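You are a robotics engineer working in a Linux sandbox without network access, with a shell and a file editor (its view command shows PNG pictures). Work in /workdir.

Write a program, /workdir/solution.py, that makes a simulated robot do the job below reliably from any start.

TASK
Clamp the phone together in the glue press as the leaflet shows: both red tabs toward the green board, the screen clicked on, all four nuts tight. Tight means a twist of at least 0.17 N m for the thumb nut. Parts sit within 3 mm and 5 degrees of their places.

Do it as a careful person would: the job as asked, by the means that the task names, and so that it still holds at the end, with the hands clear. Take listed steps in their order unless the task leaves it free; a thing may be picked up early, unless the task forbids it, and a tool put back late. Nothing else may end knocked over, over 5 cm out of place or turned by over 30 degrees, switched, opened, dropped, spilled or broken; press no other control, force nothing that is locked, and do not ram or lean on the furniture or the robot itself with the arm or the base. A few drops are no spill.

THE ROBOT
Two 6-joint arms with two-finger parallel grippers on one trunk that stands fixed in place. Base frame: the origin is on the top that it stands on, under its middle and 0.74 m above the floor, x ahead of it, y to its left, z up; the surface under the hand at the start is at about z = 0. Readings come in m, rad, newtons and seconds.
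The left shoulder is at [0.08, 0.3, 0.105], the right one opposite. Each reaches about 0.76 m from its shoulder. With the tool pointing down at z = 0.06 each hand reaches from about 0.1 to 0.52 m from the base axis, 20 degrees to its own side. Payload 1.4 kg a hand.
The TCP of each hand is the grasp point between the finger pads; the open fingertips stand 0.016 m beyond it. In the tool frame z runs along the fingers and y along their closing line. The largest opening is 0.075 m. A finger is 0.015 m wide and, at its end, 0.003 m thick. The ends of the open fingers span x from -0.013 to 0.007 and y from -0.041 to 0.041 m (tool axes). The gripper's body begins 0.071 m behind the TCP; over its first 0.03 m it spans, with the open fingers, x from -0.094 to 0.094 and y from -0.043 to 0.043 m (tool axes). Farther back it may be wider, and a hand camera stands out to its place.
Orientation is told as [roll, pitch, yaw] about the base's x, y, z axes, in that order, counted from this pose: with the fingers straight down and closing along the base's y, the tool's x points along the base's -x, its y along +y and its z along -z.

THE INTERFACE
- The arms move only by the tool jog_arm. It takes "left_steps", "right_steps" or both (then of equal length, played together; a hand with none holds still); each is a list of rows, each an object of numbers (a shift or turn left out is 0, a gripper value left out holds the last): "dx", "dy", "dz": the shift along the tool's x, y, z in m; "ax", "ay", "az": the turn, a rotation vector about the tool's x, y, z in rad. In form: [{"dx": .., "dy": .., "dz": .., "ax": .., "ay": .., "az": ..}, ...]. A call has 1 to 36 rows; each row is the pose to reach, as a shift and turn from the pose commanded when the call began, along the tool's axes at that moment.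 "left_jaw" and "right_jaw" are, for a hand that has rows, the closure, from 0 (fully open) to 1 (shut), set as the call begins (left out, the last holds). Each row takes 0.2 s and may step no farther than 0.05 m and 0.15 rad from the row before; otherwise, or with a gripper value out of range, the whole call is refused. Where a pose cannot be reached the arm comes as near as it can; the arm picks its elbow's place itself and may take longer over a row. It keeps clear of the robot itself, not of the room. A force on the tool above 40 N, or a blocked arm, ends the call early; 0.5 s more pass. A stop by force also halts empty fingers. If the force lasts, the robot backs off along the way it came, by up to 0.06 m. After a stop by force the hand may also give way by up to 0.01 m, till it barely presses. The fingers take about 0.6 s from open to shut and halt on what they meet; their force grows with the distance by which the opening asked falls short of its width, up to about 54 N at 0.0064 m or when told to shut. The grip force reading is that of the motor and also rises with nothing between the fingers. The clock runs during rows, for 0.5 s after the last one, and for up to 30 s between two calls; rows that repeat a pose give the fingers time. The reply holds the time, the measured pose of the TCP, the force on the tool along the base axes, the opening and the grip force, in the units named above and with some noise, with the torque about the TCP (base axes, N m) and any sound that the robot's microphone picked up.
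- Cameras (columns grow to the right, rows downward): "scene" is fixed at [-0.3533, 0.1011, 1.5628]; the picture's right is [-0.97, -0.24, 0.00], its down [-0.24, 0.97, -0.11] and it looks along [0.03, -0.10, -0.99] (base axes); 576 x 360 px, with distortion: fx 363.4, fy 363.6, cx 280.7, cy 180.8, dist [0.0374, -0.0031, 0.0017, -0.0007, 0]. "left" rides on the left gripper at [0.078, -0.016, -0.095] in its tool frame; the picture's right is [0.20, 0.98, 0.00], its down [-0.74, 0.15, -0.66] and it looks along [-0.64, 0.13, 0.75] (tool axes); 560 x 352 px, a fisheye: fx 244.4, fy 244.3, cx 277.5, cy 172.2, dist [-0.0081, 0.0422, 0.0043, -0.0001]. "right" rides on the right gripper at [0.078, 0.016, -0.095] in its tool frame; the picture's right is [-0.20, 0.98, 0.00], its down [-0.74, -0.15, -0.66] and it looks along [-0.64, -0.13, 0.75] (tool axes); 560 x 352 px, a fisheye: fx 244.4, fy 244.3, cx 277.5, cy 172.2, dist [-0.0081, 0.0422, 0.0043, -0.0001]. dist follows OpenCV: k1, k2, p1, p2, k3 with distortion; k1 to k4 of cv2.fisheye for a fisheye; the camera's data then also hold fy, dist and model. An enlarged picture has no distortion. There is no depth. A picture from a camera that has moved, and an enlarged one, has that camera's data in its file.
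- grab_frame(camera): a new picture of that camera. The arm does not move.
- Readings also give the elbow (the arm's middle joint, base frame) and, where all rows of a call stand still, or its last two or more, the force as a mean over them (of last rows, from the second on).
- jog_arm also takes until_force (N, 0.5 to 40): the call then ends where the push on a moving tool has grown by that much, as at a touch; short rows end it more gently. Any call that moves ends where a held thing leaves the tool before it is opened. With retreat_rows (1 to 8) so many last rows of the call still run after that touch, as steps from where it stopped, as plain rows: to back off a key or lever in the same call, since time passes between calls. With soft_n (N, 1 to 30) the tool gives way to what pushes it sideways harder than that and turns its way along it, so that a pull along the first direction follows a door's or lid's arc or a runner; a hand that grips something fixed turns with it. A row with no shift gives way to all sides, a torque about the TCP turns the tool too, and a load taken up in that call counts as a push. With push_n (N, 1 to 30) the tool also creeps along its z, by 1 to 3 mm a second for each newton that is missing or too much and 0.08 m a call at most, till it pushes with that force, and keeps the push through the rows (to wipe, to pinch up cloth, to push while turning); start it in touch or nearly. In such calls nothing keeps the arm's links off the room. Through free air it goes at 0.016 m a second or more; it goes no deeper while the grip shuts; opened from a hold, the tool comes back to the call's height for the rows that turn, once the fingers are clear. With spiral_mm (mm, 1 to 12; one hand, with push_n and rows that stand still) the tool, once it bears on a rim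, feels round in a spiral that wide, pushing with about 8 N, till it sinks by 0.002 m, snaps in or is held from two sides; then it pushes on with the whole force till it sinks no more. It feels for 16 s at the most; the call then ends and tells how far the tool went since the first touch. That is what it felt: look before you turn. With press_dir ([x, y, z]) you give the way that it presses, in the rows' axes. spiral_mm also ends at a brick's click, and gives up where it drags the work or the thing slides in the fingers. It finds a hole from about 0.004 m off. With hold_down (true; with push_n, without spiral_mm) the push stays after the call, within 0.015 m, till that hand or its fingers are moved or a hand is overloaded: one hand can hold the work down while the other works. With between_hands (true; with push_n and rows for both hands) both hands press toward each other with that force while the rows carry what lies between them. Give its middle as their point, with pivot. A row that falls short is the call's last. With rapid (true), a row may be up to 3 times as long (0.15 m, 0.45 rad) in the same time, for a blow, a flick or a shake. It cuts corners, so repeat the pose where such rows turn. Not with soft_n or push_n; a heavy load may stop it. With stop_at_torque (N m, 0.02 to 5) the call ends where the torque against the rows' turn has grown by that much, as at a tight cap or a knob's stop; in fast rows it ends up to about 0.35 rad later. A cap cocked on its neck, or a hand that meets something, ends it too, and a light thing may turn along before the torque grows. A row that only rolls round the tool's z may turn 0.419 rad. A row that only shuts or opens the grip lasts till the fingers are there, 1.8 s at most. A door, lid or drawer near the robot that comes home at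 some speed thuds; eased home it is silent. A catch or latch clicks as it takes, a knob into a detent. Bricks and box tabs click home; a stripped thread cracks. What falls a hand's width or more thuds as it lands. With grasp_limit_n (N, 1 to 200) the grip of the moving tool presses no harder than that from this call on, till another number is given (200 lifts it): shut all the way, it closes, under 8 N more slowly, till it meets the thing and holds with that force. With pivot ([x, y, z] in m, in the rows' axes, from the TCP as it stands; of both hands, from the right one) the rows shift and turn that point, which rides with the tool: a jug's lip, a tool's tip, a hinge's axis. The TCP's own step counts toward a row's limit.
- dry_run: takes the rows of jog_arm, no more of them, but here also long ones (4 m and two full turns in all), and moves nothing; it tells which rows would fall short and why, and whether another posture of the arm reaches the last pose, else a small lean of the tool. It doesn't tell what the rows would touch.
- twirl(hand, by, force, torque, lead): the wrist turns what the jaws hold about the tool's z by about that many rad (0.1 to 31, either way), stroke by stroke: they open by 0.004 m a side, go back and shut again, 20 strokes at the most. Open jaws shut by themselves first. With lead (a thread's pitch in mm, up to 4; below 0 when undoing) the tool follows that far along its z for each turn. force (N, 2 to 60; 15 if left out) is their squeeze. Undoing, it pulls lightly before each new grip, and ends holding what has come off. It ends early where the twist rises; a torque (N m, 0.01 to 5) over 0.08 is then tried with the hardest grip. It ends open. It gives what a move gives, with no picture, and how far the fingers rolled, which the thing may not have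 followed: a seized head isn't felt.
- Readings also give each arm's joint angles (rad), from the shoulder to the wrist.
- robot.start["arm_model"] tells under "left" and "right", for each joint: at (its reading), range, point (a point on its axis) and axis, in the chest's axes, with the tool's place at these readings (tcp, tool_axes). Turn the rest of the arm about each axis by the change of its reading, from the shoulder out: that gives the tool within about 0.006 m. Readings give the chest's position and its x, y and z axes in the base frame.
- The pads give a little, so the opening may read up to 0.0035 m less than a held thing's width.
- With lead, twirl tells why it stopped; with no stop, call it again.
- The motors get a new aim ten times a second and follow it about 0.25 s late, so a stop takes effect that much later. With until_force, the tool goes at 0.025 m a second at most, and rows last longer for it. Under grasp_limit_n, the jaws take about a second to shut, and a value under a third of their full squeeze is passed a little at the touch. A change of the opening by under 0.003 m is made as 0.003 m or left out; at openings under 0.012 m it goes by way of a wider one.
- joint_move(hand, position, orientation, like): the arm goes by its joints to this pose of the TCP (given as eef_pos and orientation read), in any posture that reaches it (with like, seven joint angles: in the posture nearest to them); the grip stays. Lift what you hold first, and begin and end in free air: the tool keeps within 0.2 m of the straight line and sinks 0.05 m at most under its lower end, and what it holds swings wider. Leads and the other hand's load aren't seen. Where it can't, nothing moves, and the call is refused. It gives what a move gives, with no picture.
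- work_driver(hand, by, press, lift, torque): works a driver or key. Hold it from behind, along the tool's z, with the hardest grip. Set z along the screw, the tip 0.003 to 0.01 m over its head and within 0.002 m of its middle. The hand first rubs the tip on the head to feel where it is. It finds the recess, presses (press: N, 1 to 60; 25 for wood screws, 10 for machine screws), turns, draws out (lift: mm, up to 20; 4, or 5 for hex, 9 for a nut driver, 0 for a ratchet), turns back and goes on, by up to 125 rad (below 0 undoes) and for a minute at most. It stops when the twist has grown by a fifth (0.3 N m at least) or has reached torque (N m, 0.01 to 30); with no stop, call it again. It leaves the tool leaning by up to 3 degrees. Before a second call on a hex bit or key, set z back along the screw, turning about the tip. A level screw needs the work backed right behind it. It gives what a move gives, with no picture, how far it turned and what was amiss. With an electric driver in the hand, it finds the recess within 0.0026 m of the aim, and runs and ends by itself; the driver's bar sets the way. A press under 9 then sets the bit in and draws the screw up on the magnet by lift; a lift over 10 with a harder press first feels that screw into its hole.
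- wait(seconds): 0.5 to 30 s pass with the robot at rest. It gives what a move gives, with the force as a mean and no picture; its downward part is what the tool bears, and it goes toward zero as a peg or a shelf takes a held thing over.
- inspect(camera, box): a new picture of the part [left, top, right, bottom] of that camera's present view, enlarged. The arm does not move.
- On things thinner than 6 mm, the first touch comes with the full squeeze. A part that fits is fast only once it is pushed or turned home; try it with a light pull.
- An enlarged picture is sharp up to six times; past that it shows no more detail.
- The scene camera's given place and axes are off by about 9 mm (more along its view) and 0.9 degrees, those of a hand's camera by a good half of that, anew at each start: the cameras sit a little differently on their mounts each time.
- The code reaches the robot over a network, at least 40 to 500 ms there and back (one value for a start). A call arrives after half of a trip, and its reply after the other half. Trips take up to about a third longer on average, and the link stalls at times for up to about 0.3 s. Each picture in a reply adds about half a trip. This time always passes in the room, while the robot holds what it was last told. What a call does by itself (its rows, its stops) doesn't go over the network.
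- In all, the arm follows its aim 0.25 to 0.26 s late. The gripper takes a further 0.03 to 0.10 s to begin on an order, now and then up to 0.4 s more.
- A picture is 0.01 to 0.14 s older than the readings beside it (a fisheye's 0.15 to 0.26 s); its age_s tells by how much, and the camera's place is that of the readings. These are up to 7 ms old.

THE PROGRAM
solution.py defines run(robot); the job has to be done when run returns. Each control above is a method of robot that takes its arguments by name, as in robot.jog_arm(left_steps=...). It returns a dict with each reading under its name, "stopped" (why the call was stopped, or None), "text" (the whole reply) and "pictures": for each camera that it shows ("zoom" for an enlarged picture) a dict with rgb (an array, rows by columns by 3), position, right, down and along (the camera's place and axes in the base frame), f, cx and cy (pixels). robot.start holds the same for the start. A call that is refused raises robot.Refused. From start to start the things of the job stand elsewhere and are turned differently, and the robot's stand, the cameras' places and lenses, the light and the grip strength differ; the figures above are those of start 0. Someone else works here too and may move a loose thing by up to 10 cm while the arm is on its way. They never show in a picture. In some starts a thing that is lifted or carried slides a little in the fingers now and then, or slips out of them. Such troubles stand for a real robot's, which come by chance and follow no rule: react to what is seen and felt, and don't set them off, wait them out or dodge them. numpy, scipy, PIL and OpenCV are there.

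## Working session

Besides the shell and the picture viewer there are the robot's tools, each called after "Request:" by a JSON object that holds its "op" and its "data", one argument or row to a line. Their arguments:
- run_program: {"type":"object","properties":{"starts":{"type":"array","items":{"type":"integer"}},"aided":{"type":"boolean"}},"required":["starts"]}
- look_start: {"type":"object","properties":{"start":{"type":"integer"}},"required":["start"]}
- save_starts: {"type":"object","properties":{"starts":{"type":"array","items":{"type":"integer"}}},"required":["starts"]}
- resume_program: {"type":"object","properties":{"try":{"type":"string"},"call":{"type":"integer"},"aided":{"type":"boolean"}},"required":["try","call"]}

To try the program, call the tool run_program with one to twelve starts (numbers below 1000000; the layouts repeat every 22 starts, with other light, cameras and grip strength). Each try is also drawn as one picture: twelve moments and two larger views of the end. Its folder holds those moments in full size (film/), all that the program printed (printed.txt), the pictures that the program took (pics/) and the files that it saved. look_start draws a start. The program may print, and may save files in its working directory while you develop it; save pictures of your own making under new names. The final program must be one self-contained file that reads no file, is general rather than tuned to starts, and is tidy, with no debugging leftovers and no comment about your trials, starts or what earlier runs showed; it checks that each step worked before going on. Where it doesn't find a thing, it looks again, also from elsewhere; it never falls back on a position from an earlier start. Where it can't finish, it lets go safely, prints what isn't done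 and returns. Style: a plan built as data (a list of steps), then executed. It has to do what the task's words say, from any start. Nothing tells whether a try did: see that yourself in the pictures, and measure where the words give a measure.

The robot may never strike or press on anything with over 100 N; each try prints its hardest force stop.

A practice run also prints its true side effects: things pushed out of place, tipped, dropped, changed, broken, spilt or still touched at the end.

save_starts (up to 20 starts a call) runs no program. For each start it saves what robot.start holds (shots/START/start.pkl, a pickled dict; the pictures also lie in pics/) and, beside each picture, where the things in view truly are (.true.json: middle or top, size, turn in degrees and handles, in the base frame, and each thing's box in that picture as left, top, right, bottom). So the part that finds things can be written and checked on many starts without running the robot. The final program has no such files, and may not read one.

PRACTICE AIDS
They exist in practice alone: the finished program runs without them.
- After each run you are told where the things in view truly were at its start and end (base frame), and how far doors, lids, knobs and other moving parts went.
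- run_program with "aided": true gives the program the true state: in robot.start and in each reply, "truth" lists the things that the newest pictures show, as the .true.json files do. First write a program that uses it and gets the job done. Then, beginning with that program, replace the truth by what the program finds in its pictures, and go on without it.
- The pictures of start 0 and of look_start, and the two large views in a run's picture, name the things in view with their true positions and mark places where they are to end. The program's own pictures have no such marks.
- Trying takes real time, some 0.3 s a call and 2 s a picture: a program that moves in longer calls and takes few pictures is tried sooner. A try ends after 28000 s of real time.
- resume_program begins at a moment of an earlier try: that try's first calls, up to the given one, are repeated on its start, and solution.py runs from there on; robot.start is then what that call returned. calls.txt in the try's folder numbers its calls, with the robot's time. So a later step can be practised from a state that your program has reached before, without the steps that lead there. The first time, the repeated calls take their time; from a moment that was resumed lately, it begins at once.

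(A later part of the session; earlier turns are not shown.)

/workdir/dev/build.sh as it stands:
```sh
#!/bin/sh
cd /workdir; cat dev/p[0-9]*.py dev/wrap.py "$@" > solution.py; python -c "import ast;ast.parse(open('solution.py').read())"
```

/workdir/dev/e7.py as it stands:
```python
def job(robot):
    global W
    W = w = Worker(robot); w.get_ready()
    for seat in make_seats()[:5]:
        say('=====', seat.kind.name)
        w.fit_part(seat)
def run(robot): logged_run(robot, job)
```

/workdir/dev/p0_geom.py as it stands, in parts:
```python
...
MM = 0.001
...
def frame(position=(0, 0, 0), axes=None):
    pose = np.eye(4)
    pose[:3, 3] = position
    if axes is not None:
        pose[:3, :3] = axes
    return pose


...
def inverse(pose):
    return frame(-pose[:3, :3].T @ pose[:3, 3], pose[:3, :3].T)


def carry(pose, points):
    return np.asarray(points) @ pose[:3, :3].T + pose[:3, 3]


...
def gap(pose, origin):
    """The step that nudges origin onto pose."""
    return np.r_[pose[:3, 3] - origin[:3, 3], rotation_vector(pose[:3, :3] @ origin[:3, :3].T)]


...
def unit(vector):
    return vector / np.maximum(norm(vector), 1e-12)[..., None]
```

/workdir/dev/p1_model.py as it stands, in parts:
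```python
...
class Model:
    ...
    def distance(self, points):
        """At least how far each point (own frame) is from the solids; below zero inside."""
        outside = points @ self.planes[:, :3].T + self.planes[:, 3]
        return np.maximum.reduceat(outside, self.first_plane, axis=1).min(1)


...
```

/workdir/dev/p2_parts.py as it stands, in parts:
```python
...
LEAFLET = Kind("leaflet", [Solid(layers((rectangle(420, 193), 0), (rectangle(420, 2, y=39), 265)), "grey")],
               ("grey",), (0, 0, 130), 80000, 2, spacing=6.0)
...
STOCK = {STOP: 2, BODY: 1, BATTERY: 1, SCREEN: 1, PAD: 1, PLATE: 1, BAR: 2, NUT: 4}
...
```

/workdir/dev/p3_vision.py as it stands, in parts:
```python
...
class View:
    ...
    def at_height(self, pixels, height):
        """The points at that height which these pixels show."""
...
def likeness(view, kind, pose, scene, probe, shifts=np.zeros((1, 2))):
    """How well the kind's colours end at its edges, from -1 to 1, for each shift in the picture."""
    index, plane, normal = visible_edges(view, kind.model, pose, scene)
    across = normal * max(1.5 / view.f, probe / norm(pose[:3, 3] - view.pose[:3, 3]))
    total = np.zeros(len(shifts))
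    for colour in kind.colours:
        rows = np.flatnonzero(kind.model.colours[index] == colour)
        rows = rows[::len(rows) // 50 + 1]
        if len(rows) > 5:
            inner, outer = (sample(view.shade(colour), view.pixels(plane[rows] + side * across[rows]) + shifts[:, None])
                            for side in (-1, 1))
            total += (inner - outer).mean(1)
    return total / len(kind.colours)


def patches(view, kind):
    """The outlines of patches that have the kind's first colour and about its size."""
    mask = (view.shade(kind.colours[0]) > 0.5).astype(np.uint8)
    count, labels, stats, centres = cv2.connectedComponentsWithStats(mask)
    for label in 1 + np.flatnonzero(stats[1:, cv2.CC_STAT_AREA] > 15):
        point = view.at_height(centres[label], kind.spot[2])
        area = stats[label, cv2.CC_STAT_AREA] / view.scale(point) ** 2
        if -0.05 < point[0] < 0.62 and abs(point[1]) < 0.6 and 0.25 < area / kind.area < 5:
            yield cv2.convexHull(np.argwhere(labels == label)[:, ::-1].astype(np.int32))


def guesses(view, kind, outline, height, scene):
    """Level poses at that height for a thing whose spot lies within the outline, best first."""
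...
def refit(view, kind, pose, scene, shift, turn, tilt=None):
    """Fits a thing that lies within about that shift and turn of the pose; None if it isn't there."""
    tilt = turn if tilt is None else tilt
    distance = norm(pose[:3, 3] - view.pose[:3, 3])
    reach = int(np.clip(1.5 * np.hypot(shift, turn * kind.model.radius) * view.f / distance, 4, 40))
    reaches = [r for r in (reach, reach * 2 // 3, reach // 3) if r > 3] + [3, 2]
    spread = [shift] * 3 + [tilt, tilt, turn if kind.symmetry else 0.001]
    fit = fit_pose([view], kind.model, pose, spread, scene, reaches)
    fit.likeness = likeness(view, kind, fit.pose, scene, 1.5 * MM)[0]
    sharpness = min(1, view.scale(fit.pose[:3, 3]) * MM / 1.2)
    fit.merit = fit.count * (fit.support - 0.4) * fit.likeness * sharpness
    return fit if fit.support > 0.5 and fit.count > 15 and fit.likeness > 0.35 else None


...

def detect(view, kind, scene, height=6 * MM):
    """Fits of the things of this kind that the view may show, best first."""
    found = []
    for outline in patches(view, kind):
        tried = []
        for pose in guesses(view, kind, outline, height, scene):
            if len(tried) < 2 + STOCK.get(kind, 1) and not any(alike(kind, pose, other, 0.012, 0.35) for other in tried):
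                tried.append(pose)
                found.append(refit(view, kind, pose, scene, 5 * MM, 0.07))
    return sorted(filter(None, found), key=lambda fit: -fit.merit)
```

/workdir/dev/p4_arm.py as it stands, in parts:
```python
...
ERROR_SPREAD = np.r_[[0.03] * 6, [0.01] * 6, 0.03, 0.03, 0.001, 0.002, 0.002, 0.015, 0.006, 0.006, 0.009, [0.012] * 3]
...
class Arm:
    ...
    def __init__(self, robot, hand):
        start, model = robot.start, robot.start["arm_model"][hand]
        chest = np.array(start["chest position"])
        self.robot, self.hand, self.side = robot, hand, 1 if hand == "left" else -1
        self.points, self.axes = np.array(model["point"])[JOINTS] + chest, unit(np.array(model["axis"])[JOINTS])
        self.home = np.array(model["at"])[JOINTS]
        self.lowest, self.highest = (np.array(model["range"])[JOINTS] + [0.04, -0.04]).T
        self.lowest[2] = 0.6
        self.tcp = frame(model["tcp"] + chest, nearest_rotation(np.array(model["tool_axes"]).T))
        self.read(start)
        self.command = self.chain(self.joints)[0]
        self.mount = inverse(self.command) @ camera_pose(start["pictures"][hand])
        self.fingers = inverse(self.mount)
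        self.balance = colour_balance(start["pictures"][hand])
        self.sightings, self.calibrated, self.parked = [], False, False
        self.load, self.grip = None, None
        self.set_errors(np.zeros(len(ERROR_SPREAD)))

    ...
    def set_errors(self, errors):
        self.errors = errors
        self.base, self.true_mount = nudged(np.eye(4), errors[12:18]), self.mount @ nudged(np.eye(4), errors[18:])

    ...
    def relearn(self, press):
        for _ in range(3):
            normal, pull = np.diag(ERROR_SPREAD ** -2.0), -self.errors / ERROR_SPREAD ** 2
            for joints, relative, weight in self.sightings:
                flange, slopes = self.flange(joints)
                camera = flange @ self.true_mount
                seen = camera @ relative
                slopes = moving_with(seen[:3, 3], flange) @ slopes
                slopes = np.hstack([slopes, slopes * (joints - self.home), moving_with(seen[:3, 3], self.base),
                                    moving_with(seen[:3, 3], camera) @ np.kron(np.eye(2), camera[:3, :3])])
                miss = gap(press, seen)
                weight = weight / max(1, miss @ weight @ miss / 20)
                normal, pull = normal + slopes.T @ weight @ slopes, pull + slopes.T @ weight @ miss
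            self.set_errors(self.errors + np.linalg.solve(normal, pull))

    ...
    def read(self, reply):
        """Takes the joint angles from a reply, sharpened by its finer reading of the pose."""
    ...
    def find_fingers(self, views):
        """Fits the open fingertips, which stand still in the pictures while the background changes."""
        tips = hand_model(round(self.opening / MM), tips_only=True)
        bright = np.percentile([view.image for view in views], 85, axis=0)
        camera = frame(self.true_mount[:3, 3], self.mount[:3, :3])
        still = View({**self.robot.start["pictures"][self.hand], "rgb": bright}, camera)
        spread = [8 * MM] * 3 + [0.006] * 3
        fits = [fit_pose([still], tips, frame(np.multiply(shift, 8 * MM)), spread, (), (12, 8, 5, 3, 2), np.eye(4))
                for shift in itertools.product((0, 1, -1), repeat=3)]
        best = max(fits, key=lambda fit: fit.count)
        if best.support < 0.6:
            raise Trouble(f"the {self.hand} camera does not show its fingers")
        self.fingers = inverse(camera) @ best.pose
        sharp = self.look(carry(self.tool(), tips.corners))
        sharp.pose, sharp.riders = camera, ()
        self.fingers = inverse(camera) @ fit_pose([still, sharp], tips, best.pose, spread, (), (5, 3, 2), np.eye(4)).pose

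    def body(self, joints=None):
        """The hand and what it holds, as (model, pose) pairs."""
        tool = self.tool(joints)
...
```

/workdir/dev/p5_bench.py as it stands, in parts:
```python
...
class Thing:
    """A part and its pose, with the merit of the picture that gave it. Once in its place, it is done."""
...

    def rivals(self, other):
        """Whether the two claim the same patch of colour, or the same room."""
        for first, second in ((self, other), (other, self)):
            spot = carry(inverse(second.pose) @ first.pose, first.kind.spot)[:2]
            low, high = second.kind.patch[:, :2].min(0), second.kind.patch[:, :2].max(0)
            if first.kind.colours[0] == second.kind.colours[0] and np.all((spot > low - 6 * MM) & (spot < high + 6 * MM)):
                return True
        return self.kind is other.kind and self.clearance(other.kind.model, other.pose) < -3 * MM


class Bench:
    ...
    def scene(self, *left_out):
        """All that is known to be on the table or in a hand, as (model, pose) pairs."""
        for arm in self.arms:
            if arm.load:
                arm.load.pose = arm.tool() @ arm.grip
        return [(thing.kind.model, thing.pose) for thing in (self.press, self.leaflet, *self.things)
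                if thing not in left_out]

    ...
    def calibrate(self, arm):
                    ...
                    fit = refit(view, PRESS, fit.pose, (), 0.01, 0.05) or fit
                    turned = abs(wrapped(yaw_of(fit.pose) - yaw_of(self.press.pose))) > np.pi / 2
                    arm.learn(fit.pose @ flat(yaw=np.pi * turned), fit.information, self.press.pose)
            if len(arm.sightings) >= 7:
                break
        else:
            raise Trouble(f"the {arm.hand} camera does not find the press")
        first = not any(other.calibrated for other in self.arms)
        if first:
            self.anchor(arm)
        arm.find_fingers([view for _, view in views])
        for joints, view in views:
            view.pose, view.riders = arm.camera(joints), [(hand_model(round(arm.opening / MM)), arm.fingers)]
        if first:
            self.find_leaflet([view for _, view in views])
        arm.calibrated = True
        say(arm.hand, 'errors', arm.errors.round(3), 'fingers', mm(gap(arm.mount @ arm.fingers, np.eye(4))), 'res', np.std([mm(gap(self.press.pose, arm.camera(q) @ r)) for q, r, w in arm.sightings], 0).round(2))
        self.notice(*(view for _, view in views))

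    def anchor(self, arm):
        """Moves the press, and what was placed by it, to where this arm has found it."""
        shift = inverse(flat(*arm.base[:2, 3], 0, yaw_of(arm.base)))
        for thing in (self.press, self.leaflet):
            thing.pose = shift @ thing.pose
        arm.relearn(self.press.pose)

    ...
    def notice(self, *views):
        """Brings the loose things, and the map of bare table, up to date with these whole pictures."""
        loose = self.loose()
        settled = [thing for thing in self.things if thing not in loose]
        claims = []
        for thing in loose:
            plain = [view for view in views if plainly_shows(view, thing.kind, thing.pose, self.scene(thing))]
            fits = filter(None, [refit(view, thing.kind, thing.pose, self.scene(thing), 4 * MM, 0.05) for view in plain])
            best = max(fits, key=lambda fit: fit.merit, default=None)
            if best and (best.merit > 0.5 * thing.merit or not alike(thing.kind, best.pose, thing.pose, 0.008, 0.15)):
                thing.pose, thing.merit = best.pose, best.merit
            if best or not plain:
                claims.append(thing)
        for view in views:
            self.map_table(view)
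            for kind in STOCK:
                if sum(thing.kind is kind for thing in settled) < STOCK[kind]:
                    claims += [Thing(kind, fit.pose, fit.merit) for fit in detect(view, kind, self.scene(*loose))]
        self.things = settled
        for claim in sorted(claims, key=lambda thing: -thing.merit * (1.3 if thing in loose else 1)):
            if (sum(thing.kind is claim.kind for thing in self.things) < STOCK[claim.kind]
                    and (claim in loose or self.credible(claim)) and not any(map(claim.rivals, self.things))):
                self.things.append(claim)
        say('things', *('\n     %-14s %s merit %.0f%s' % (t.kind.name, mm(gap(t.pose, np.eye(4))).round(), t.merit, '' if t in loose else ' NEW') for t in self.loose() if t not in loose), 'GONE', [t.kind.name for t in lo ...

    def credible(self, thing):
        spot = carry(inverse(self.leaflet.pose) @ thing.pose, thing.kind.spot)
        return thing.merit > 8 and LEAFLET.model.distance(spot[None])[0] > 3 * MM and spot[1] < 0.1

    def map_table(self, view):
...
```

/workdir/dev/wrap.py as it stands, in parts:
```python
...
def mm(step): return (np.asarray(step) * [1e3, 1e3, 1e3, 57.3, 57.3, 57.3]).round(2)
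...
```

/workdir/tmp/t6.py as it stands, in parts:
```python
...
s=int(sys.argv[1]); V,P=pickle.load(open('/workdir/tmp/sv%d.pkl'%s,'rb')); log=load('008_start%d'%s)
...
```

View /workdir/tmp/a.png

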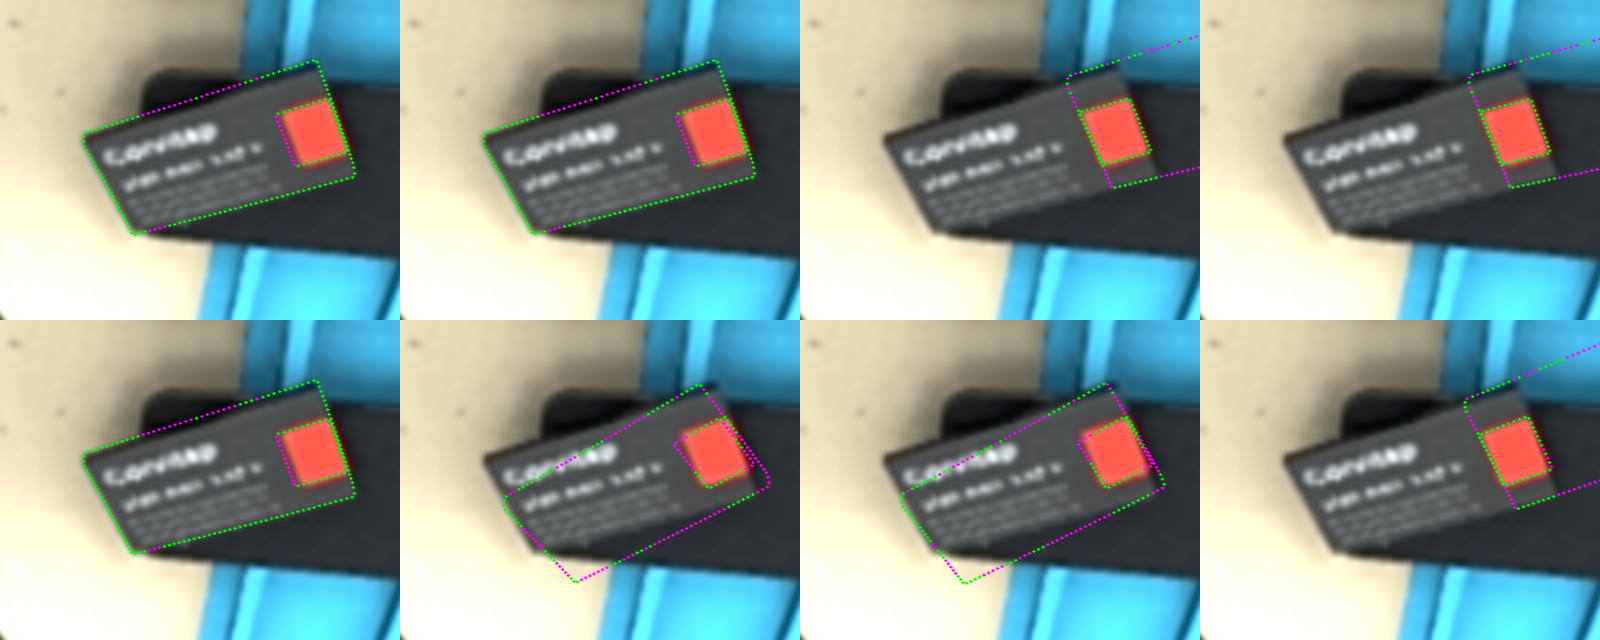

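```bash
cd /workdir && cat > dev/ed.py <<'EOF'
def sub(path, a, b, n=1):
    path='/workdir/dev/'+path; s=open(path).read(); assert a in s, (path,a); open(path,'w').write(s.replace(a,b) if n==0 else s.replace(a,b,n))
EOF
cd dev && python - <<'EOF'
from ed import sub
sub('p3_vision.py','max(1.5 / view.f, probe','max(2.6 / view.f, probe')
sub('p3_vision.py','fit.likeness > 0.35','fit.likeness > 0.3')
sub('p3_vision.py','''def detect(view, kind, scene, height=6 * MM):
    """Fits of the things of this kind that the view may show, best first."""
    found = []
    for outline in patches(view, kind):
        tried = []
        for pose in guesses(view, kind, outline, height, scene):''','''def detect(view, kind, scene, height=7 * MM, skip=lambda point: False):
    """Fits of the things of this kind that the view may show, best first; but not at points to skip."""
    found = []
    for outline in patches(view, kind):
        tried = []
        if all(map(skip, view.at_height(outline[:, 0], height + kind.spot[2]))):
            continue
        for pose in guesses(view, kind, outline, height, scene):''')
sub('p3_vision.py','''        if -0.05 < point[0] < 0.62 and abs(point[1]) < 0.6 and 0.25 < area / kind.area < 5:''','''        steep = unit(view.pose[:3, 3] - point)[2] > 0.45
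        if steep and -0.05 < point[0] < 0.62 and abs(point[1]) < 0.6 and 0.25 < area / kind.area < 5:''')
sub('p5_bench.py','''        claims = []
        for thing in loose:''','''        claims, sure = [], list(settled)
        for thing in loose:''')
sub('p5_bench.py','''                claims.append(thing)
''','''                claims.append(thing)
            if best and best.support > 0.85 and best.merit > 25:
                sure.append(thing)
''')
sub('p5_bench.py','''            for kind in STOCK:
                if sum(thing.kind is kind for thing in settled) < STOCK[kind]:
                    claims += [Thing(kind, fit.pose, fit.merit) for fit in detect(view, kind, self.scene(*loose))]
''','''            for kind in STOCK:
                if sum(thing.kind is kind for thing in sure) < STOCK[kind]:
                    fits = detect(view, kind, self.scene(*loose), skip=functools.partial(self.explained, sure, kind))
                    claims += [Thing(kind, fit.pose, fit.merit) for fit in fits]
''')
sub('p5_bench.py','''                    and (claim in loose or self.credible(claim)) and not any(map(claim.rivals, self.things))):''','''                    and (claim in loose or claim.merit > 8) and not any(map(claim.rivals, self.things))):''')
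sub('p5_bench.py','''    def credible(self, thing):
        spot = carry(inverse(self.leaflet.pose) @ thing.pose, thing.kind.spot)
        return thing.merit > 8 and LEAFLET.model.distance(spot[None])[0] > 3 * MM and spot[1] < 0.1
''','''    def explained(self, sure, kind, point):
        """Whether the kind's colour at this point belongs to the leaflet's print or to one of the sure things."""
        x, y, _ = carry(inverse(self.leaflet.pose), point)
        return (y > LEAFLET.model.low[1] + 0.005 and (abs(x) < 0.25 or y > 0.05)
                or any(thing.kind.colours[0] == kind.colours[0] and thing.covers(point, 0.012) for thing in sure))
''')
sub('p5_bench.py','''        for first, second in ((self, other), (other, self)):
            spot = carry(inverse(second.pose) @ first.pose, first.kind.spot)[:2]
            low, high = second.kind.patch[:, :2].min(0), second.kind.patch[:, :2].max(0)
            if first.kind.colours[0] == second.kind.colours[0] and np.all((spot > low - 6 * MM) & (spot < high + 6 * MM)):
                return True
''','''        for first, second in ((self, other), (other, self)):
            if first.kind.colours[0] == second.kind.colours[0] and first.covers(carry(second.pose, second.kind.spot), 0.006):
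                return True
''')
sub('p5_bench.py','''    def rivals(self''','''    def covers(self, point, margin):
        """Whether the point lies over or under its patch of colour."""
        point, patch = carry(inverse(self.pose), point)[:2], self.kind.patch[:, :2]
        return np.all((point > patch.min(0) - margin) & (point < patch.max(0) + margin))

    def rivals(self''')
sub('p5_bench.py','''        if first:
            self.anchor(arm)
        arm.find_fingers([view for _, view in views])
''','''        arm.find_fingers([view for _, view in views])
        arm.relearn(self.press.pose)
        if first:
            self.anchor(arm)
''')
sub('p4_arm.py','''(5, 3, 2), np.eye(4)).pose
''','''(5, 3, 2), np.eye(4)).pose
        self.mount = frame(inverse(self.fingers)[:3, 3], self.mount[:3, :3])
        self.spread[18:21], self.errors[18:21] = MM, 0
''')
sub('p4_arm.py','''np.diag(ERROR_SPREAD ** -2.0), -self.errors / ERROR_SPREAD ** 2''','''np.diag(self.spread ** -2.0), -self.errors / self.spread ** 2''')
sub('p4_arm.py','''        self.set_errors(np.zeros(len(ERROR_SPREAD)))''','''        self.spread = ERROR_SPREAD.copy()
        self.set_errors(np.zeros(len(ERROR_SPREAD)))''')
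sub('p5_bench.py',"mm(gap(arm.mount @ arm.fingers, np.eye(4)))","mm(gap(arm.true_mount @ arm.fingers, np.eye(4)))")
EOF
cd .. && python tmp/t6.py 9 | head -24; dev/build.sh dev/e7.py
```

```text
[#0 t=0 r=4] leaflet 351 0.65 [ -1.32 350.23   3.34  -0.11   0.05   0.34]
[#0 t=0 r=21] things 
     phone body     [255. 233.  10.   1.  -1. -75.] merit 182 NEW 
     end stop       [457.  70.  -1.   0.   0.  99.] merit 76 NEW 
     end stop       [488. -42.  -1.   1.   0. 116.] merit 63 NEW 
     clamp bar      [ 431. -215.    8.   -1.    0.  112.] merit 53 NEW 
     pressure plate [ 361. -241.   11.   -0.    1.  112.] merit 51 NEW 
     clamp bar      [ 479. -197.    7.   -1.    1.  111.] merit 51 NEW 
     thumb nut      [397.   3.   1.  -0.   0.  -0.] merit 47 NEW 
     thumb nut      [450. 142.   1.   1.   1.  -0.] merit 44 NEW 
     thumb nut      [357.  87.  -1.  -1.   1.  -0.] merit 38 NEW 
     thumb nut      [110. -25.   3.   1.  -1.   0.] merit 30 NEW 
     battery        [354. 219.  10.  -1.   1. 131.] merit 20 NEW GONE []
[#0 t=0 r=38] things 
     pad            [ 277. -279.   10.    0.   -0.  112.] merit 36 NEW GONE []
[#0 t=0 r=42] plan right end stop direct cost 2.43 hold [ 0.    2.23 26.07 -8.02  0.    0.  ] open 0.0339
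[#0 t=0 r=43] plan left end stop direct cost 2.45 hold [  4.94   2.12  26.84  27.9   12.35 176.14] open 0.0339
[#0 t=0 r=44] plan left phone body direct cost 0.79 hold [-2.5   0.   17.79  0.   -9.    0.  ] open 0.0726
[#0 t=0 r=85] plan left battery relay to [150.    30.     0.     0.    -0.   180.01] cost 0.40 hold [  0.     0.    16.8    0.    -0.   180.01] open 0.0501
[#0 t=0 r=88] plan right battery direct cost 1.23 hold [  0.     0.    16.8    0.    -0.   180.01] open 0.0501
no screen
[#0 t=0 r=88] plan right pad direct cost 0.47 hold [ 0.   0.  17.5  0.   0.   0. ] open 0.0709
[#0 t=0 r=89] plan right pressure plate direct cost 0.40 hold [   0.      0.     27.      0.      0.   -135.01] open 0.0317
[#0 t=0 r=92] plan right clamp bar direct cost 1.60 hold [-2.5   0.   17.79  0.   -9.    0.  ] open 0.0318
```

Request:
{"op": "run_program", "data": {
  "starts": [0,12]
}}

```text
start 0: the program ran to its end; ended at 380 s after 145 calls; force stops 0; side effects: none; picture: runs/010_start0/film.png
truly, at the start (base frame, m): end stop middle [0.433, -0.056, 0.013], turned 12.0 degrees; end stop middle [0.349, -0.11, 0.013], turned 180.0 degrees; open phone body middle [0.238, 0.121, 0.015], turned -91.0 degrees; slim battery middle [0.11, -0.015, 0.002], turned 87.0 degrees; press pad middle [0.247, -0.312, 0.016], turned -85.0 degrees; pressure plate middle [0.347, -0.294, 0.025], turned 83.0 degrees; clamp bar middle [0.411, -0.298, 0.017], turned 5.0 degrees; clamp bar middle [0.461, -0.293, 0.017], turned 5.0 degrees; replacement screen middle [0.334, 0.12, 0.013], turned -91.0 degrees; thumb nut middle [0.179, 0.006, 0.007], turned -65.0 degrees; thumb nut middle [0.089, 0.181, 0.007], turned 2.0 degrees; thumb nut middle [0.239, 0.024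, 0.007], turned 79.0 degrees; thumb nut middle [0.151, -0.137, 0.007], turned 92.0 degrees; parts rest middle [0.349, -0.303, 0.006], turned -85.0 degrees; scrap tray middle [0.37, 0.41, 0.012], turned -90.0 degrees; parts rest middle [0.331, 0.12, 0.006], turned -91.0 degrees
truly, at the end (base frame, m): end stop middle [0.265, -0.157, 0.025], turned -90.0 degrees; end stop middle [0.265, -0.023, 0.025], turned 90.0 degrees; open phone body middle [0.264, -0.09, 0.023], turned -90.0 degrees; slim battery middle [0.263, -0.079, 0.024], turned -90.0 degrees; press pad middle [0.247, -0.312, 0.016], turned -85.0 degrees; pressure plate middle [0.347, -0.294, 0.025], turned 83.0 degrees; clamp bar middle [0.411, -0.298, 0.017], turned 5.0 degrees; clamp bar middle [0.461, -0.293, 0.017], turned 5.0 degrees; replacement screen middle [0.264, -0.09, 0.029], turned -90.0 degrees; thumb nut middle [0.179, 0.006, 0.007], turned -65.0 degrees; thumb nut middle [0.089, 0.181, 0.007], turned 2.0 degrees; thumb nut middle [0.239, 0.024, 0.007], turned 79.0 degrees; thumb nut middle [0.151, -0.137, 0.007], turned 92.0 degrees; cracked lcd middle [0.24, 0.42, 0.015], turned -90.0 degrees; parts rest middle [0.24, 0.42, 0.006], turned -90.0 degrees; handset back cover middle [0.255, 0.61, 0.038], turned -90.0 degrees
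  -1.44  85.2 ] f 918
[#99 t=278 r=504]   down [-0.72 -0.75 -1.66  0.21  0.03  0.11] [0.5, 3.7, 9.7]
[#100 t=280 r=505]   down [ 0.25 -0.9  -1.96 -0.11  0.02 -0.08] [1.8, 3.0, 5.1]
[#101 t=281 r=508]   grip 0.035 25.6 [1.21 0.   1.77 0.   0.15 0.  ]
[#106 t=293 r=528] plan right battery direct cost 1.65 hold [  0.     0.    16.8    0.    -0.   180.01] open 0.0501
[#108 t=304 r=538] things GONE []
[#110 t=310 r=547]   close 0.93 168 0.87 [ 0.19 -0.66  0.9  -0.46  0.93 -0.13] at [147.26 -59.25  -0.91  -0.33   0.28   0.11] f 925
[#112 t=313 r=549]   down [ 0.31  0.82 -1.18  0.42 -0.05  0.07] [-1.4, 0.2, 8.4]
[#113 t=314 r=550]   down [ 1.02  0.3  -1.14  0.07 -0.11 -0.03] [0.2, 0.3, 5.0]
[#114 t=316 r=552]   grip 0.0353 20.9 [ 0.95  0.    1.    0.   -0.08  0.  ]
[#117 t=323 r=561]   press 0.87 251 [-0.32 -0.1  -0.33  0.46 -0.   -0.  ] f 487
[#117 t=323 r=561]   load 0.84 57 [-0.41  0.   -1.56 -0.16 -1.44 -0.25]
[#117 t=323 r=561]   off [ 1.05 -1.75 -1.27 -0.92 -0.24 -0.3 ]
[#120 t=334 r=573]   settled [-0.55  0.01 -0.03 -0.04 -0.04 -0.  ]
[#121 t=335 r=575]   lowered 2.0 [-0.32 -0.25  1.29  0.12 -0.04 -0.04] [2.0, 2.0, 6.4]
[#125 t=341 r=582]   press 0.9 335 [ 0.15 -1.2   0.66  0.25  0.23 -0.05] f 503
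[#125 t=341 r=582]   seat 0.81 34 0.47 [ 0.15  1.41  0.04 -0.1  -0.23  0.02]
[#125 t=341 r=582] ===== screen
[#125 t=341 r=583] plan right screen direct cost 1.72 hold [  4.94  -0.    15.26  28.16  -0.   177.8 ] open 0.07210000000000001
[#127 t=345 r=588] things GONE []
[#129 t=348 r=592]   close 0.98 259 0.97 [ 0.19 -1.13  2.05  0.23 -0.18  0.04] at [332.43 117.37  15.1    0.69   0.19 -91.85] f 549
[#131 t=351 r=595]   down [ 0.83 -1.23  0.31 -0.07  0.04 -0.07] [-2.0, -2.5, -0.2]
[#132 t=352 r=596]   down [ 1.23 -1.13 -0.06 -0.04  0.04 -0.17] [-0.2, 1.2, -0.5]
[#133 t=354 r=598]   grip 0.0574 16.3 [ 0.67  0.    1.44 -0.   -0.1   0.  ]
[#136 t=360 r=608]   press 0.9 221 [-0.3  -0.24 -1.09  0.13  0.17 -0.23] f 466
[#136 t=360 r=608]   load 0.96 188 [ 1.16 -0.1  -0.06  0.05  0.08  0.27]
[#136 t=360 r=608]   off [ 0.26  1.39  2.12  0.58 -0.15  0.33]
[#139 t=372 r=625]   settled [-0.6   1.24  0.52  0.04 -0.01 -0.07]
[#140 t=373 r=629]   lowered 7.6 [-0.21 -0.79  0.21  0.03 -0.13  0.12] [0.4, -0.8, -0.1]
[#141 t=375 r=632]   lowered 2.0 [-0.13  0.07 -0.    0.06 -0.15  0.11] [0.2, 0.2, 5.2]
[#145 t=380 r=640]   press 0.85 325 [-0.68  1.18  0.63  0.18  0.03  0.04] f 446
[#145 t=380 r=640]   seat 0.96 184 0.83 [ 0.57  0.59  0.71  0.11 -0.07 -0.4 ]
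[#145 t=380 r=640] end

start 12: the program ran to its end; ended at 396 s after 145 calls; force stops 0; side effects: none; picture: runs/010_start12/film.png
truly, at the start (base frame, m): end stop middle [0.369, -0.038, 0.013], turned -107.0 degrees; end stop middle [0.45, -0.149, 0.013], turned 162.0 degrees; open phone body middle [0.213, 0.108, 0.015], turned -86.0 degrees; slim battery middle [0.254, 0.229, 0.002], turned -170.0 degrees; press pad middle [0.219, -0.288, 0.016], turned -97.0 degrees; pressure plate middle [0.309, -0.278, 0.025], turned -82.0 degrees; clamp bar middle [0.382, -0.309, 0.017], turned -7.0 degrees; clamp bar middle [0.432, -0.315, 0.017], turned -7.0 degrees; replacement screen middle [0.309, 0.114, 0.013], turned -86.0 degrees; thumb nut middle [0.39, -0.156, 0.007], turned -79.0 degrees; parts rest middle [0.321, -0.301, 0.006], turned -97.0 degrees; scrap tray middle [0.37, 0.41, 0.012], turned -90.0 degrees; cracked lcd middle [0.24, 0.42, 0.015], turned -90.0 degrees; parts rest middle [0.24, 0.42, 0.006], turned -90.0 degrees; parts rest middle [0.306, 0.114, 0.006], turned -86.0 degrees; leaflet middle [0.599, -0.122, 0.133], turned -88.0 degrees
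truly, at the end (base frame, m): end stop middle [0.265, -0.157, 0.025], turned -90.0 degrees; end stop middle [0.265, -0.023, 0.025], turned 90.0 degrees; open phone body middle [0.264, -0.089, 0.023], turned -90.0 degrees; slim battery middle [0.264, -0.08, 0.025], turned -90.0 degrees; press pad middle [0.219, -0.288, 0.016], turned -97.0 degrees; pressure plate middle [0.309, -0.278, 0.025], turned -82.0 degrees; clamp bar middle [0.382, -0.309, 0.017], turned -7.0 degrees; clamp bar middle [0.432, -0.315, 0.017], turned -7.0 degrees; replacement screen middle [0.264, -0.089, 0.029], turned -90.0 degrees; thumb nut middle [0.186, -0.067, 0.007], turned -102.0 degrees; thumb nut middle [0.496, 0.217, 0.007], turned -11.0 degrees; thumb nut middle [0.073, -0.113, 0.007], turned 101.0 degrees; thumb nut middle [0.39, -0.156, 0.007], turned -79.0 degrees; parts rest middle [0.306, 0.114, 0.006], turned -86.0 degrees; parts rest middle [0.321, -0.301, 0.006], turned -97.0 degrees; leaflet middle [0.599, -0.122, 0.133], turned -88.0 degrees
170.73] f 813
[#95 t=274 r=487]   down [ 1.9  -0.52 -0.92 -0.16 -0.38  0.18] [-0.6, 0.9, 8.5]
[#96 t=276 r=489]   down [ 1.81 -0.37 -1.11 -0.06 -0.4   0.02] [-1.1, 1.2, 6.0]
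[#97 t=278 r=492]   grip 0.0352 22.7 [-1.64  0.    1.11  0.   -0.3   0.  ]
[#103 t=294 r=517] plan right battery direct cost 1.44 hold [  0.     0.    16.8    0.    -0.   180.01] open 0.0501
[#108 t=318 r=540] things GONE ['thumb nut']
[#110 t=322 r=545]   close 0.91 164 0.74 [-0.34 -0.89  0.1  -0.27  0.2   0.06] at [150.96   0.66  -0.62  -0.05   0.59   0.3 ] f 906
[#112 t=325 r=547]   down [-0.38  0.11 -1.52  0.04  0.06  0.03] [-2.4, -0.9, 8.9]
[#113 t=326 r=548]   down [ 0.64  0.01 -1.09  0.08  0.13 -0.13] [-1.6, -1.1, 9.8]
[#114 t=328 r=550]   grip 0.0352 20.9 [ 0.03  0.    1.04  0.   -0.08  0.  ]
[#117 t=335 r=560]   press 0.94 263 [-0.15 -0.9  -0.34  0.06  0.27 -0.09] f 463
[#117 t=335 r=560]   load 0.83 57 [ 0.18 -0.22 -0.75 -0.22  0.09 -0.11]
[#117 t=335 r=560]   off [-0.43 -1.83 -0.68  0.1  -0.01 -0.06]
[#119 t=343 r=568]   settled [ 0.07 -0.01  0.1  -0.02  0.08  0.04]
[#120 t=344 r=570]   lowered 2.0 [ 0.83  0.47  0.17  0.15 -0.05 -0.03] [0.6, 0.0, 3.4]
[#124 t=349 r=574]   press 0.92 366 [-0.6   0.27  0.65  0.23  0.26  0.12] f 494
[#124 t=349 r=574]   seat 0.71 30 0.47 [ 0.91 -0.44  1.18  0.32 -0.62  0.09]
[#124 t=349 r=574] ===== screen
[#124 t=349 r=576] plan left screen direct cost 5.69 hold [-2.5   0.   15.09  0.   -9.    0.  ] open 0.07210000000000001
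[#127 t=362 r=588] things GONE []
[#129 t=366 r=593]   close 0.98 258 0.9 [-0.38  0.01 -0.12 -0.28 -0.18  0.1 ] at [315.41 116.22   9.45   0.19   0.15 -86.1 ] f 475
[#131 t=369 r=595]   down [ 0.49 -0.73  1.44 -0.25 -0.11 -0.15] [-1.1, 1.0, -0.1]
[#132 t=370 r=596]   down [-0.7   0.79 -0.41  0.1   0.08  0.07] [-0.2, 0.1, -1.1]
[#133 t=372 r=598]   grip 0.0572 15.7 [1.99 0.   0.47 0.   0.22 0.  ]
[#136 t=378 r=607]   press 0.91 203 [-0.08  0.27 -0.47 -0.27  0.01  0.11] f 405
[#136 t=378 r=607]   load 0.98 198 [-0.67  0.03 -0.29 -0.02 -0.14 -0.13]
[#136 t=378 r=607]   off [ 1.2   0.8  -0.31 -0.23 -0.34  0.5 ]
[#139 t=388 r=622]   settled [-0.52  1.49 -1.76  0.32  0.44 -0.13]
[#140 t=390 r=627]   lowered 7.6 [ 0.12 -1.16  0.77 -0.13 -0.25 -0.07] [0.2, -0.3, 1.3]
[#141 t=392 r=630]   lowered 2.0 [ 0.96 -0.44 -0.05 -0.3  -0.25  0.07] [-0.1, 0.3, 1.2]
[#145 t=396 r=637]   press 0.92 348 [-0.64 -0.48  1.14 -0.43  0.14 -0.08] f 401
[#145 t=396 r=637]   seat 0.99 221 0.76 [-0.44 -0.    1.36  0.13 -0.51 -0.04]
[#145 t=396 r=637] end
```

```bash
cd /workdir && grep -v 'press 0' runs/010_start0/printed.txt | cut -c1-220 | head -120; grep 'press 0' runs/010_start0/printed.txt | cut -c1-120 | tail -14
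```

```text
[#16 t=32 r=54] leaflet 403 0.65 [ 12.77 346.1    2.73  -0.1   -0.34  -1.28]
[#16 t=32 r=54] left errors [ 0.008  0.014  0.002  0.006  0.021 -0.007 -0.004  0.     0.002 -0.006  0.004 -0.    -0.     0.    -0.     0.002 -0.003 -0.002 -0.    -0.    -0.     0.007  0.003  0.012] fingers [ 0.45 -0.27  
[#16 t=32 r=90] things 
     phone body     [238. 119.  12.   0.   3. -92.] merit 125 NEW 
     screen         [334. 117.   9.   1.  -0. -91.] merit 80 NEW 
     pressure plate [ 335. -289.   17.   -1.    1.   81.] merit 63 NEW 
     end stop       [ 338. -114.   -0.   -0.    0.  -91.] merit 60 NEW 
     clamp bar      [ 405. -304.    8.    1.    1.   94.] merit 56 NEW 
     thumb nut      [176.   5.   1.  -0.  -0.  -0.] merit 52 NEW 
     battery        [107. -13.  -1.  -1.  -1.  86.] merit 50 NEW 
     thumb nut      [ 146. -136.    1.    1.   -0.   -0.] merit 47 NEW 
     end stop       [434. -61.  -1.  -1.   1.  99.] merit 46 NEW 
     clamp bar      [ 459. -303.    5.    1.    2.   93.] merit 45 NEW 
     thumb nut      [235.  22.   2.   1.   3.   0.] merit 44 NEW 
     pad            [ 241. -316.    9.    1.   -1.   95.] merit 25 NEW 
     thumb nut      [ 90. 181.   1.  -3.  -1.  -0.] merit 18 NEW GONE []
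[#32 t=98 r=156] right errors [-0.021  0.008 -0.003 -0.008 -0.023 -0.02  -0.001  0.002  0.004 -0.007 -0.002 -0.001 -0.008 -0.    -0.    -0.002 -0.002 -0.006  0.    -0.001 -0.001 -0.005  0.002 -0.005] fingers [ 0.49  0.49
[#32 t=98 r=163] things GONE []
[#32 t=98 r=163] ===== end stop
[#32 t=98 r=170] plan right end stop direct cost 2.48 hold [ -7.51   1.97  26.56  -7.86 -27.96   1.96] open 0.0339
[#34 t=114 r=186] things GONE []
[#36 t=122 r=197]   close 0.72 146 0.72 [ 1.07  0.89 -4.81  1.68  3.23  0.93] at [436.17 -56.99  -6.58   4.46   0.82 101.42] f 748
[#38 t=126 r=201]   down [ 1.26  0.17 -1.81  0.61  0.02 -0.06] [3.4, 1.8, 8.3]
[#39 t=127 r=203]   down [ 0.21  1.27 -2.26  0.44 -0.06 -0.09] [-1.4, -0.4, 1.7]
[#40 t=128 r=205]   grip 0.0195 42.0 [-0.54  0.    5.21  0.   -0.07  0.  ]
[#43 t=136 r=226]   load 0.91 134 [ 4.33  0.18 -5.92 -1.25  2.44 -0.09]
[#43 t=136 r=226]   off [ 0.41  0.62 -6.63 -1.27 -1.72 -0.33]
[#45 t=137 r=231]   load 0.95 143 [ 0.13  0.08 -0.15 -0.28  0.37  0.02]
[#45 t=137 r=231]   off [ 0.17  0.26 -0.64 -0.31 -0.34  0.23]
[#48 t=148 r=254]   settled [ 1.12  0.2   1.24  0.05  0.04 -0.05]
[#49 t=150 r=258]   lowered 6.1 [-0.19  0.17 -0.94 -0.1   0.15  0.08] [-0.8, 0.3, 0.1]
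[#50 t=152 r=262]   lowered 0.0 [ 0.45  0.29  0.54  0.13 -0.19  0.09] [-2.5, -2.2, 0.8]
[#54 t=157 r=270]   seat 0.86 168 0.96 [ 1.28 -0.48 -0.2   0.05 -2.95  0.34]
[#54 t=157 r=270] ===== end stop
[#54 t=157 r=271] plan right end stop direct cost 2.29 hold [   0.      2.23   26.07    0.    -12.59 -179.57] open 0.0339
[#56 t=162 r=282] things GONE []
[#58 t=169 r=293]   close 0.81 167 0.81 [ 1.33 -0.77  1.44 -0.96 -0.52  0.16] at [ 337.57 -113.82    1.52    0.57   -0.97  -90.94] f 757
[#60 t=173 r=298]   down [-0.49  0.88 -2.01  0.15 -0.14  0.18] [-0.2, -0.3, 0.7]
[#61 t=174 r=299]   down [ 0.92  0.04 -0.17 -0.06 -0.14  0.02] [1.5, 1.3, 0.0]
[#62 t=176 r=301]   grip 0.0195 41.7 [0.63 0.   4.26 0.   0.22 0.  ]
[#65 t=183 r=320]   load 0.88 122 [-0.45 -0.14 -1.04  0.61  0.08  0.15]
[#65 t=183 r=320]   off [-1.86  0.36 -1.79  0.77 -0.5  -0.02]
[#67 t=190 r=335]   settled [-0.35 -0.29  0.27 -0.07 -0.16  0.07]
[#68 t=192 r=338]   lowered 6.1 [ 0.4  -0.15  0.41  0.12 -0.3  -0.01] [-0.1, -0.8, -0.2]
[#69 t=194 r=342]   lowered 0.0 [ 0.39  0.27 -0.63  0.23 -0.24  0.05] [0.9, -0.3, 3.8]
[#73 t=199 r=352]   seat 0.86 193 0.95 [ 1.13 -0.15 -0.49  0.33 -3.   -0.26]
[#73 t=199 r=352] ===== phone body
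[#73 t=199 r=353] plan right phone body direct cost 0.39 hold [  2.5   -0.    17.79  14.12  -0.   179.46] open 0.0726
[#75 t=204 r=361] things GONE []
[#77 t=207 r=367]   close 0.99 538 0.89 [-0.46 -0.56  1.25 -0.08 -0.28  0.06] at [236.12 120.04  15.77   0.78   0.62 -91.92] f 517
[#79 t=210 r=371]   down [-0.11  1.01 -0.01  0.06 -0.15  0.15] [-0.8, -0.6, 0.8]
[#80 t=211 r=373]   down [-0.91 -1.52 -1.71 -0.27  0.22  0.07] [0.6, 0.6, 0.2]
[#81 t=213 r=376]   grip 0.0578 26.1 [ 2.01  0.    1.21 -0.    0.21  0.  ]
[#84 t=219 r=389]   load 0.99 505 [ 0.   -0.05  0.99 -0.13  0.08  0.  ]
[#84 t=219 r=389]   off [ 0.37  2.35  1.74  0.58 -0.28  0.6 ]
[#87 t=230 r=410]   settled [-0.27  2.64  0.96  0.25  0.05 -0.11]
[#88 t=231 r=413]   lowered 14.0 [ 1.88 -0.87  0.41  0.1  -0.09 -0.07] [0.6, -0.2, 0.6]
[#89 t=234 r=419]   lowered 0.3 [ 0.63  0.22  0.35  0.22 -0.03  0.12] [0.3, 0.7, 2.5]
[#93 t=238 r=427]   seat 1.0 478 0.96 [-0.87 -1.02 -0.05  0.44 -0.04 -0.11]
[#93 t=238 r=427] ===== battery
[#93 t=238 r=442] plan right battery relay to [150. -60.   0.   0.   0.   0.] cost 0.34 hold [ 0.   0.  16.8  0.   0.   0. ] open 0.0501
[#95 t=256 r=464] things GONE []
[#97 t=275 r=501]   close 0.76 136 0.84 [-0.56 -0.18  2.34 -0.07  0.27 -0.24] at [107.73 -13.09  -1.14   0.65  -1.44  85.2 ] f 918
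[#99 t=278 r=504]   down [-0.72 -0.75 -1.66  0.21  0.03  0.11] [0.5, 3.7, 9.7]
[#100 t=280 r=505]   down [ 0.25 -0.9  -1.96 -0.11  0.02 -0.08] [1.8, 3.0, 5.1]
[#101 t=281 r=508]   grip 0.035 25.6 [1.21 0.   1.77 0.   0.15 0.  ]
[#106 t=293 r=528] plan right battery direct cost 1.65 hold [  0.     0.    16.8    0.    -0.   180.01] open 0.0501
[#108 t=304 r=538] things GONE []
[#110 t=310 r=547]   close 0.93 168 0.87 [ 0.19 -0.66  0.9  -0.46  0.93 -0.13] at [147.26 -59.25  -0.91  -0.33   0.28   0.11] f 925
[#112 t=313 r=549]   down [ 0.31  0.82 -1.18  0.42 -0.05  0.07] [-1.4, 0.2, 8.4]
[#113 t=314 r=550]   down [ 1.02  0.3  -1.14  0.07 -0.11 -0.03] [0.2, 0.3, 5.0]
[#114 t=316 r=552]   grip 0.0353 20.9 [ 0.95  0.    1.    0.   -0.08  0.  ]
[#117 t=323 r=561]   load 0.84 57 [-0.41  0.   -1.56 -0.16 -1.44 -0.25]
[#117 t=323 r=561]   off [ 1.05 -1.75 -1.27 -0.92 -0.24 -0.3 ]
[#120 t=334 r=573]   settled [-0.55  0.01 -0.03 -0.04 -0.04 -0.  ]
[#121 t=335 r=575]   lowered 2.0 [-0.32 -0.25  1.29  0.12 -0.04 -0.04] [2.0, 2.0, 6.4]
[#125 t=341 r=582]   seat 0.81 34 0.47 [ 0.15  1.41  0.04 -0.1  -0.23  0.02]
[#125 t=341 r=582] ===== screen
[#125 t=341 r=583] plan right screen direct cost 1.72 hold [  4.94  -0.    15.26  28.16  -0.   177.8 ] open 0.07210000000000001
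[#127 t=345 r=588] things GONE []
[#129 t=348 r=592]   close 0.98 259 0.97 [ 0.19 -1.13  2.05  0.23 -0.18  0.04] at [332.43 117.37  15.1    0.69   0.19 -91.85] f 549
[#131 t=351 r=595]   down [ 0.83 -1.23  0.31 -0.07  0.04 -0.07] [-2.0, -2.5, -0.2]
[#132 t=352 r=596]   down [ 1.23 -1.13 -0.06 -0.04  0.04 -0.17] [-0.2, 1.2, -0.5]
[#133 t=354 r=598]   grip 0.0574 16.3 [ 0.67  0.    1.44 -0.   -0.1   0.  ]
[#136 t=360 r=608]   load 0.96 188 [ 1.16 -0.1  -0.06  0.05  0.08  0.27]
[#136 t=360 r=608]   off [ 0.26  1.39  2.12  0.58 -0.15  0.33]
[#139 t=372 r=625]   settled [-0.6   1.24  0.52  0.04 -0.01 -0.07]
[#140 t=373 r=629]   lowered 7.6 [-0.21 -0.79  0.21  0.03 -0.13  0.12] [0.4, -0.8, -0.1]
[#141 t=375 r=632]   lowered 2.0 [-0.13  0.07 -0.    0.06 -0.15  0.11] [0.2, 0.2, 5.2]
[#145 t=380 r=640]   seat 0.96 184 0.83 [ 0.57  0.59  0.71  0.11 -0.07 -0.4 ]
[#145 t=380 r=640] end
[#27 t=88 r=141]   press 0.92 571 [ 1.41  0.52  0.08 -0.3  -0.15  0.23] f 244
[#29 t=92 r=147]   press 0.92 595 [ 0.2  -0.88 -0.34  0.44  0.19  0.38] f 244
[#31 t=98 r=154]   press 0.87 557 [-0.31  0.32 -0.7   0.22  0.09  0.09] f 244
[#43 t=136 r=226]   press 0.97 257 [-2.49 -1.55 -0.65 -0.3   0.54 -0.08] f 544
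[#45 t=137 r=231]   press 0.97 253 [-0.85 -0.22  0.03 -0.32  0.13  0.18] f 509
[#54 t=157 r=270]   press 0.92 579 [-0.31 -0.76  0.39 -0.18  0.12  0.03] f 448
[#65 t=183 r=320]   press 0.95 297 [-1.03  2.29 -0.02  0.5  -0.17  0.08] f 569
[#73 t=199 r=352]   press 0.93 476 [-0.13  0.54  0.95  0.46  0.09 -0.03] f 470
[#84 t=219 r=389]   press 0.84 201 [-1.02  1.13 -0.22  0.42  0.14  0.01] f 511
[#93 t=238 r=427]   press 0.91 315 [-0.16  0.51  0.18  0.42  0.37 -0.03] f 531
[#117 t=323 r=561]   press 0.87 251 [-0.32 -0.1  -0.33  0.46 -0.   -0.  ] f 487
[#125 t=341 r=582]   press 0.9 335 [ 0.15 -1.2   0.66  0.25  0.23 -0.05] f 503
[#136 t=360 r=608]   press 0.9 221 [-0.3  -0.24 -1.09  0.13  0.17 -0.23] f 466
[#145 t=380 r=640]   press 0.85 325 [-0.68  1.18  0.63  0.18  0.03  0.04] f 446
```

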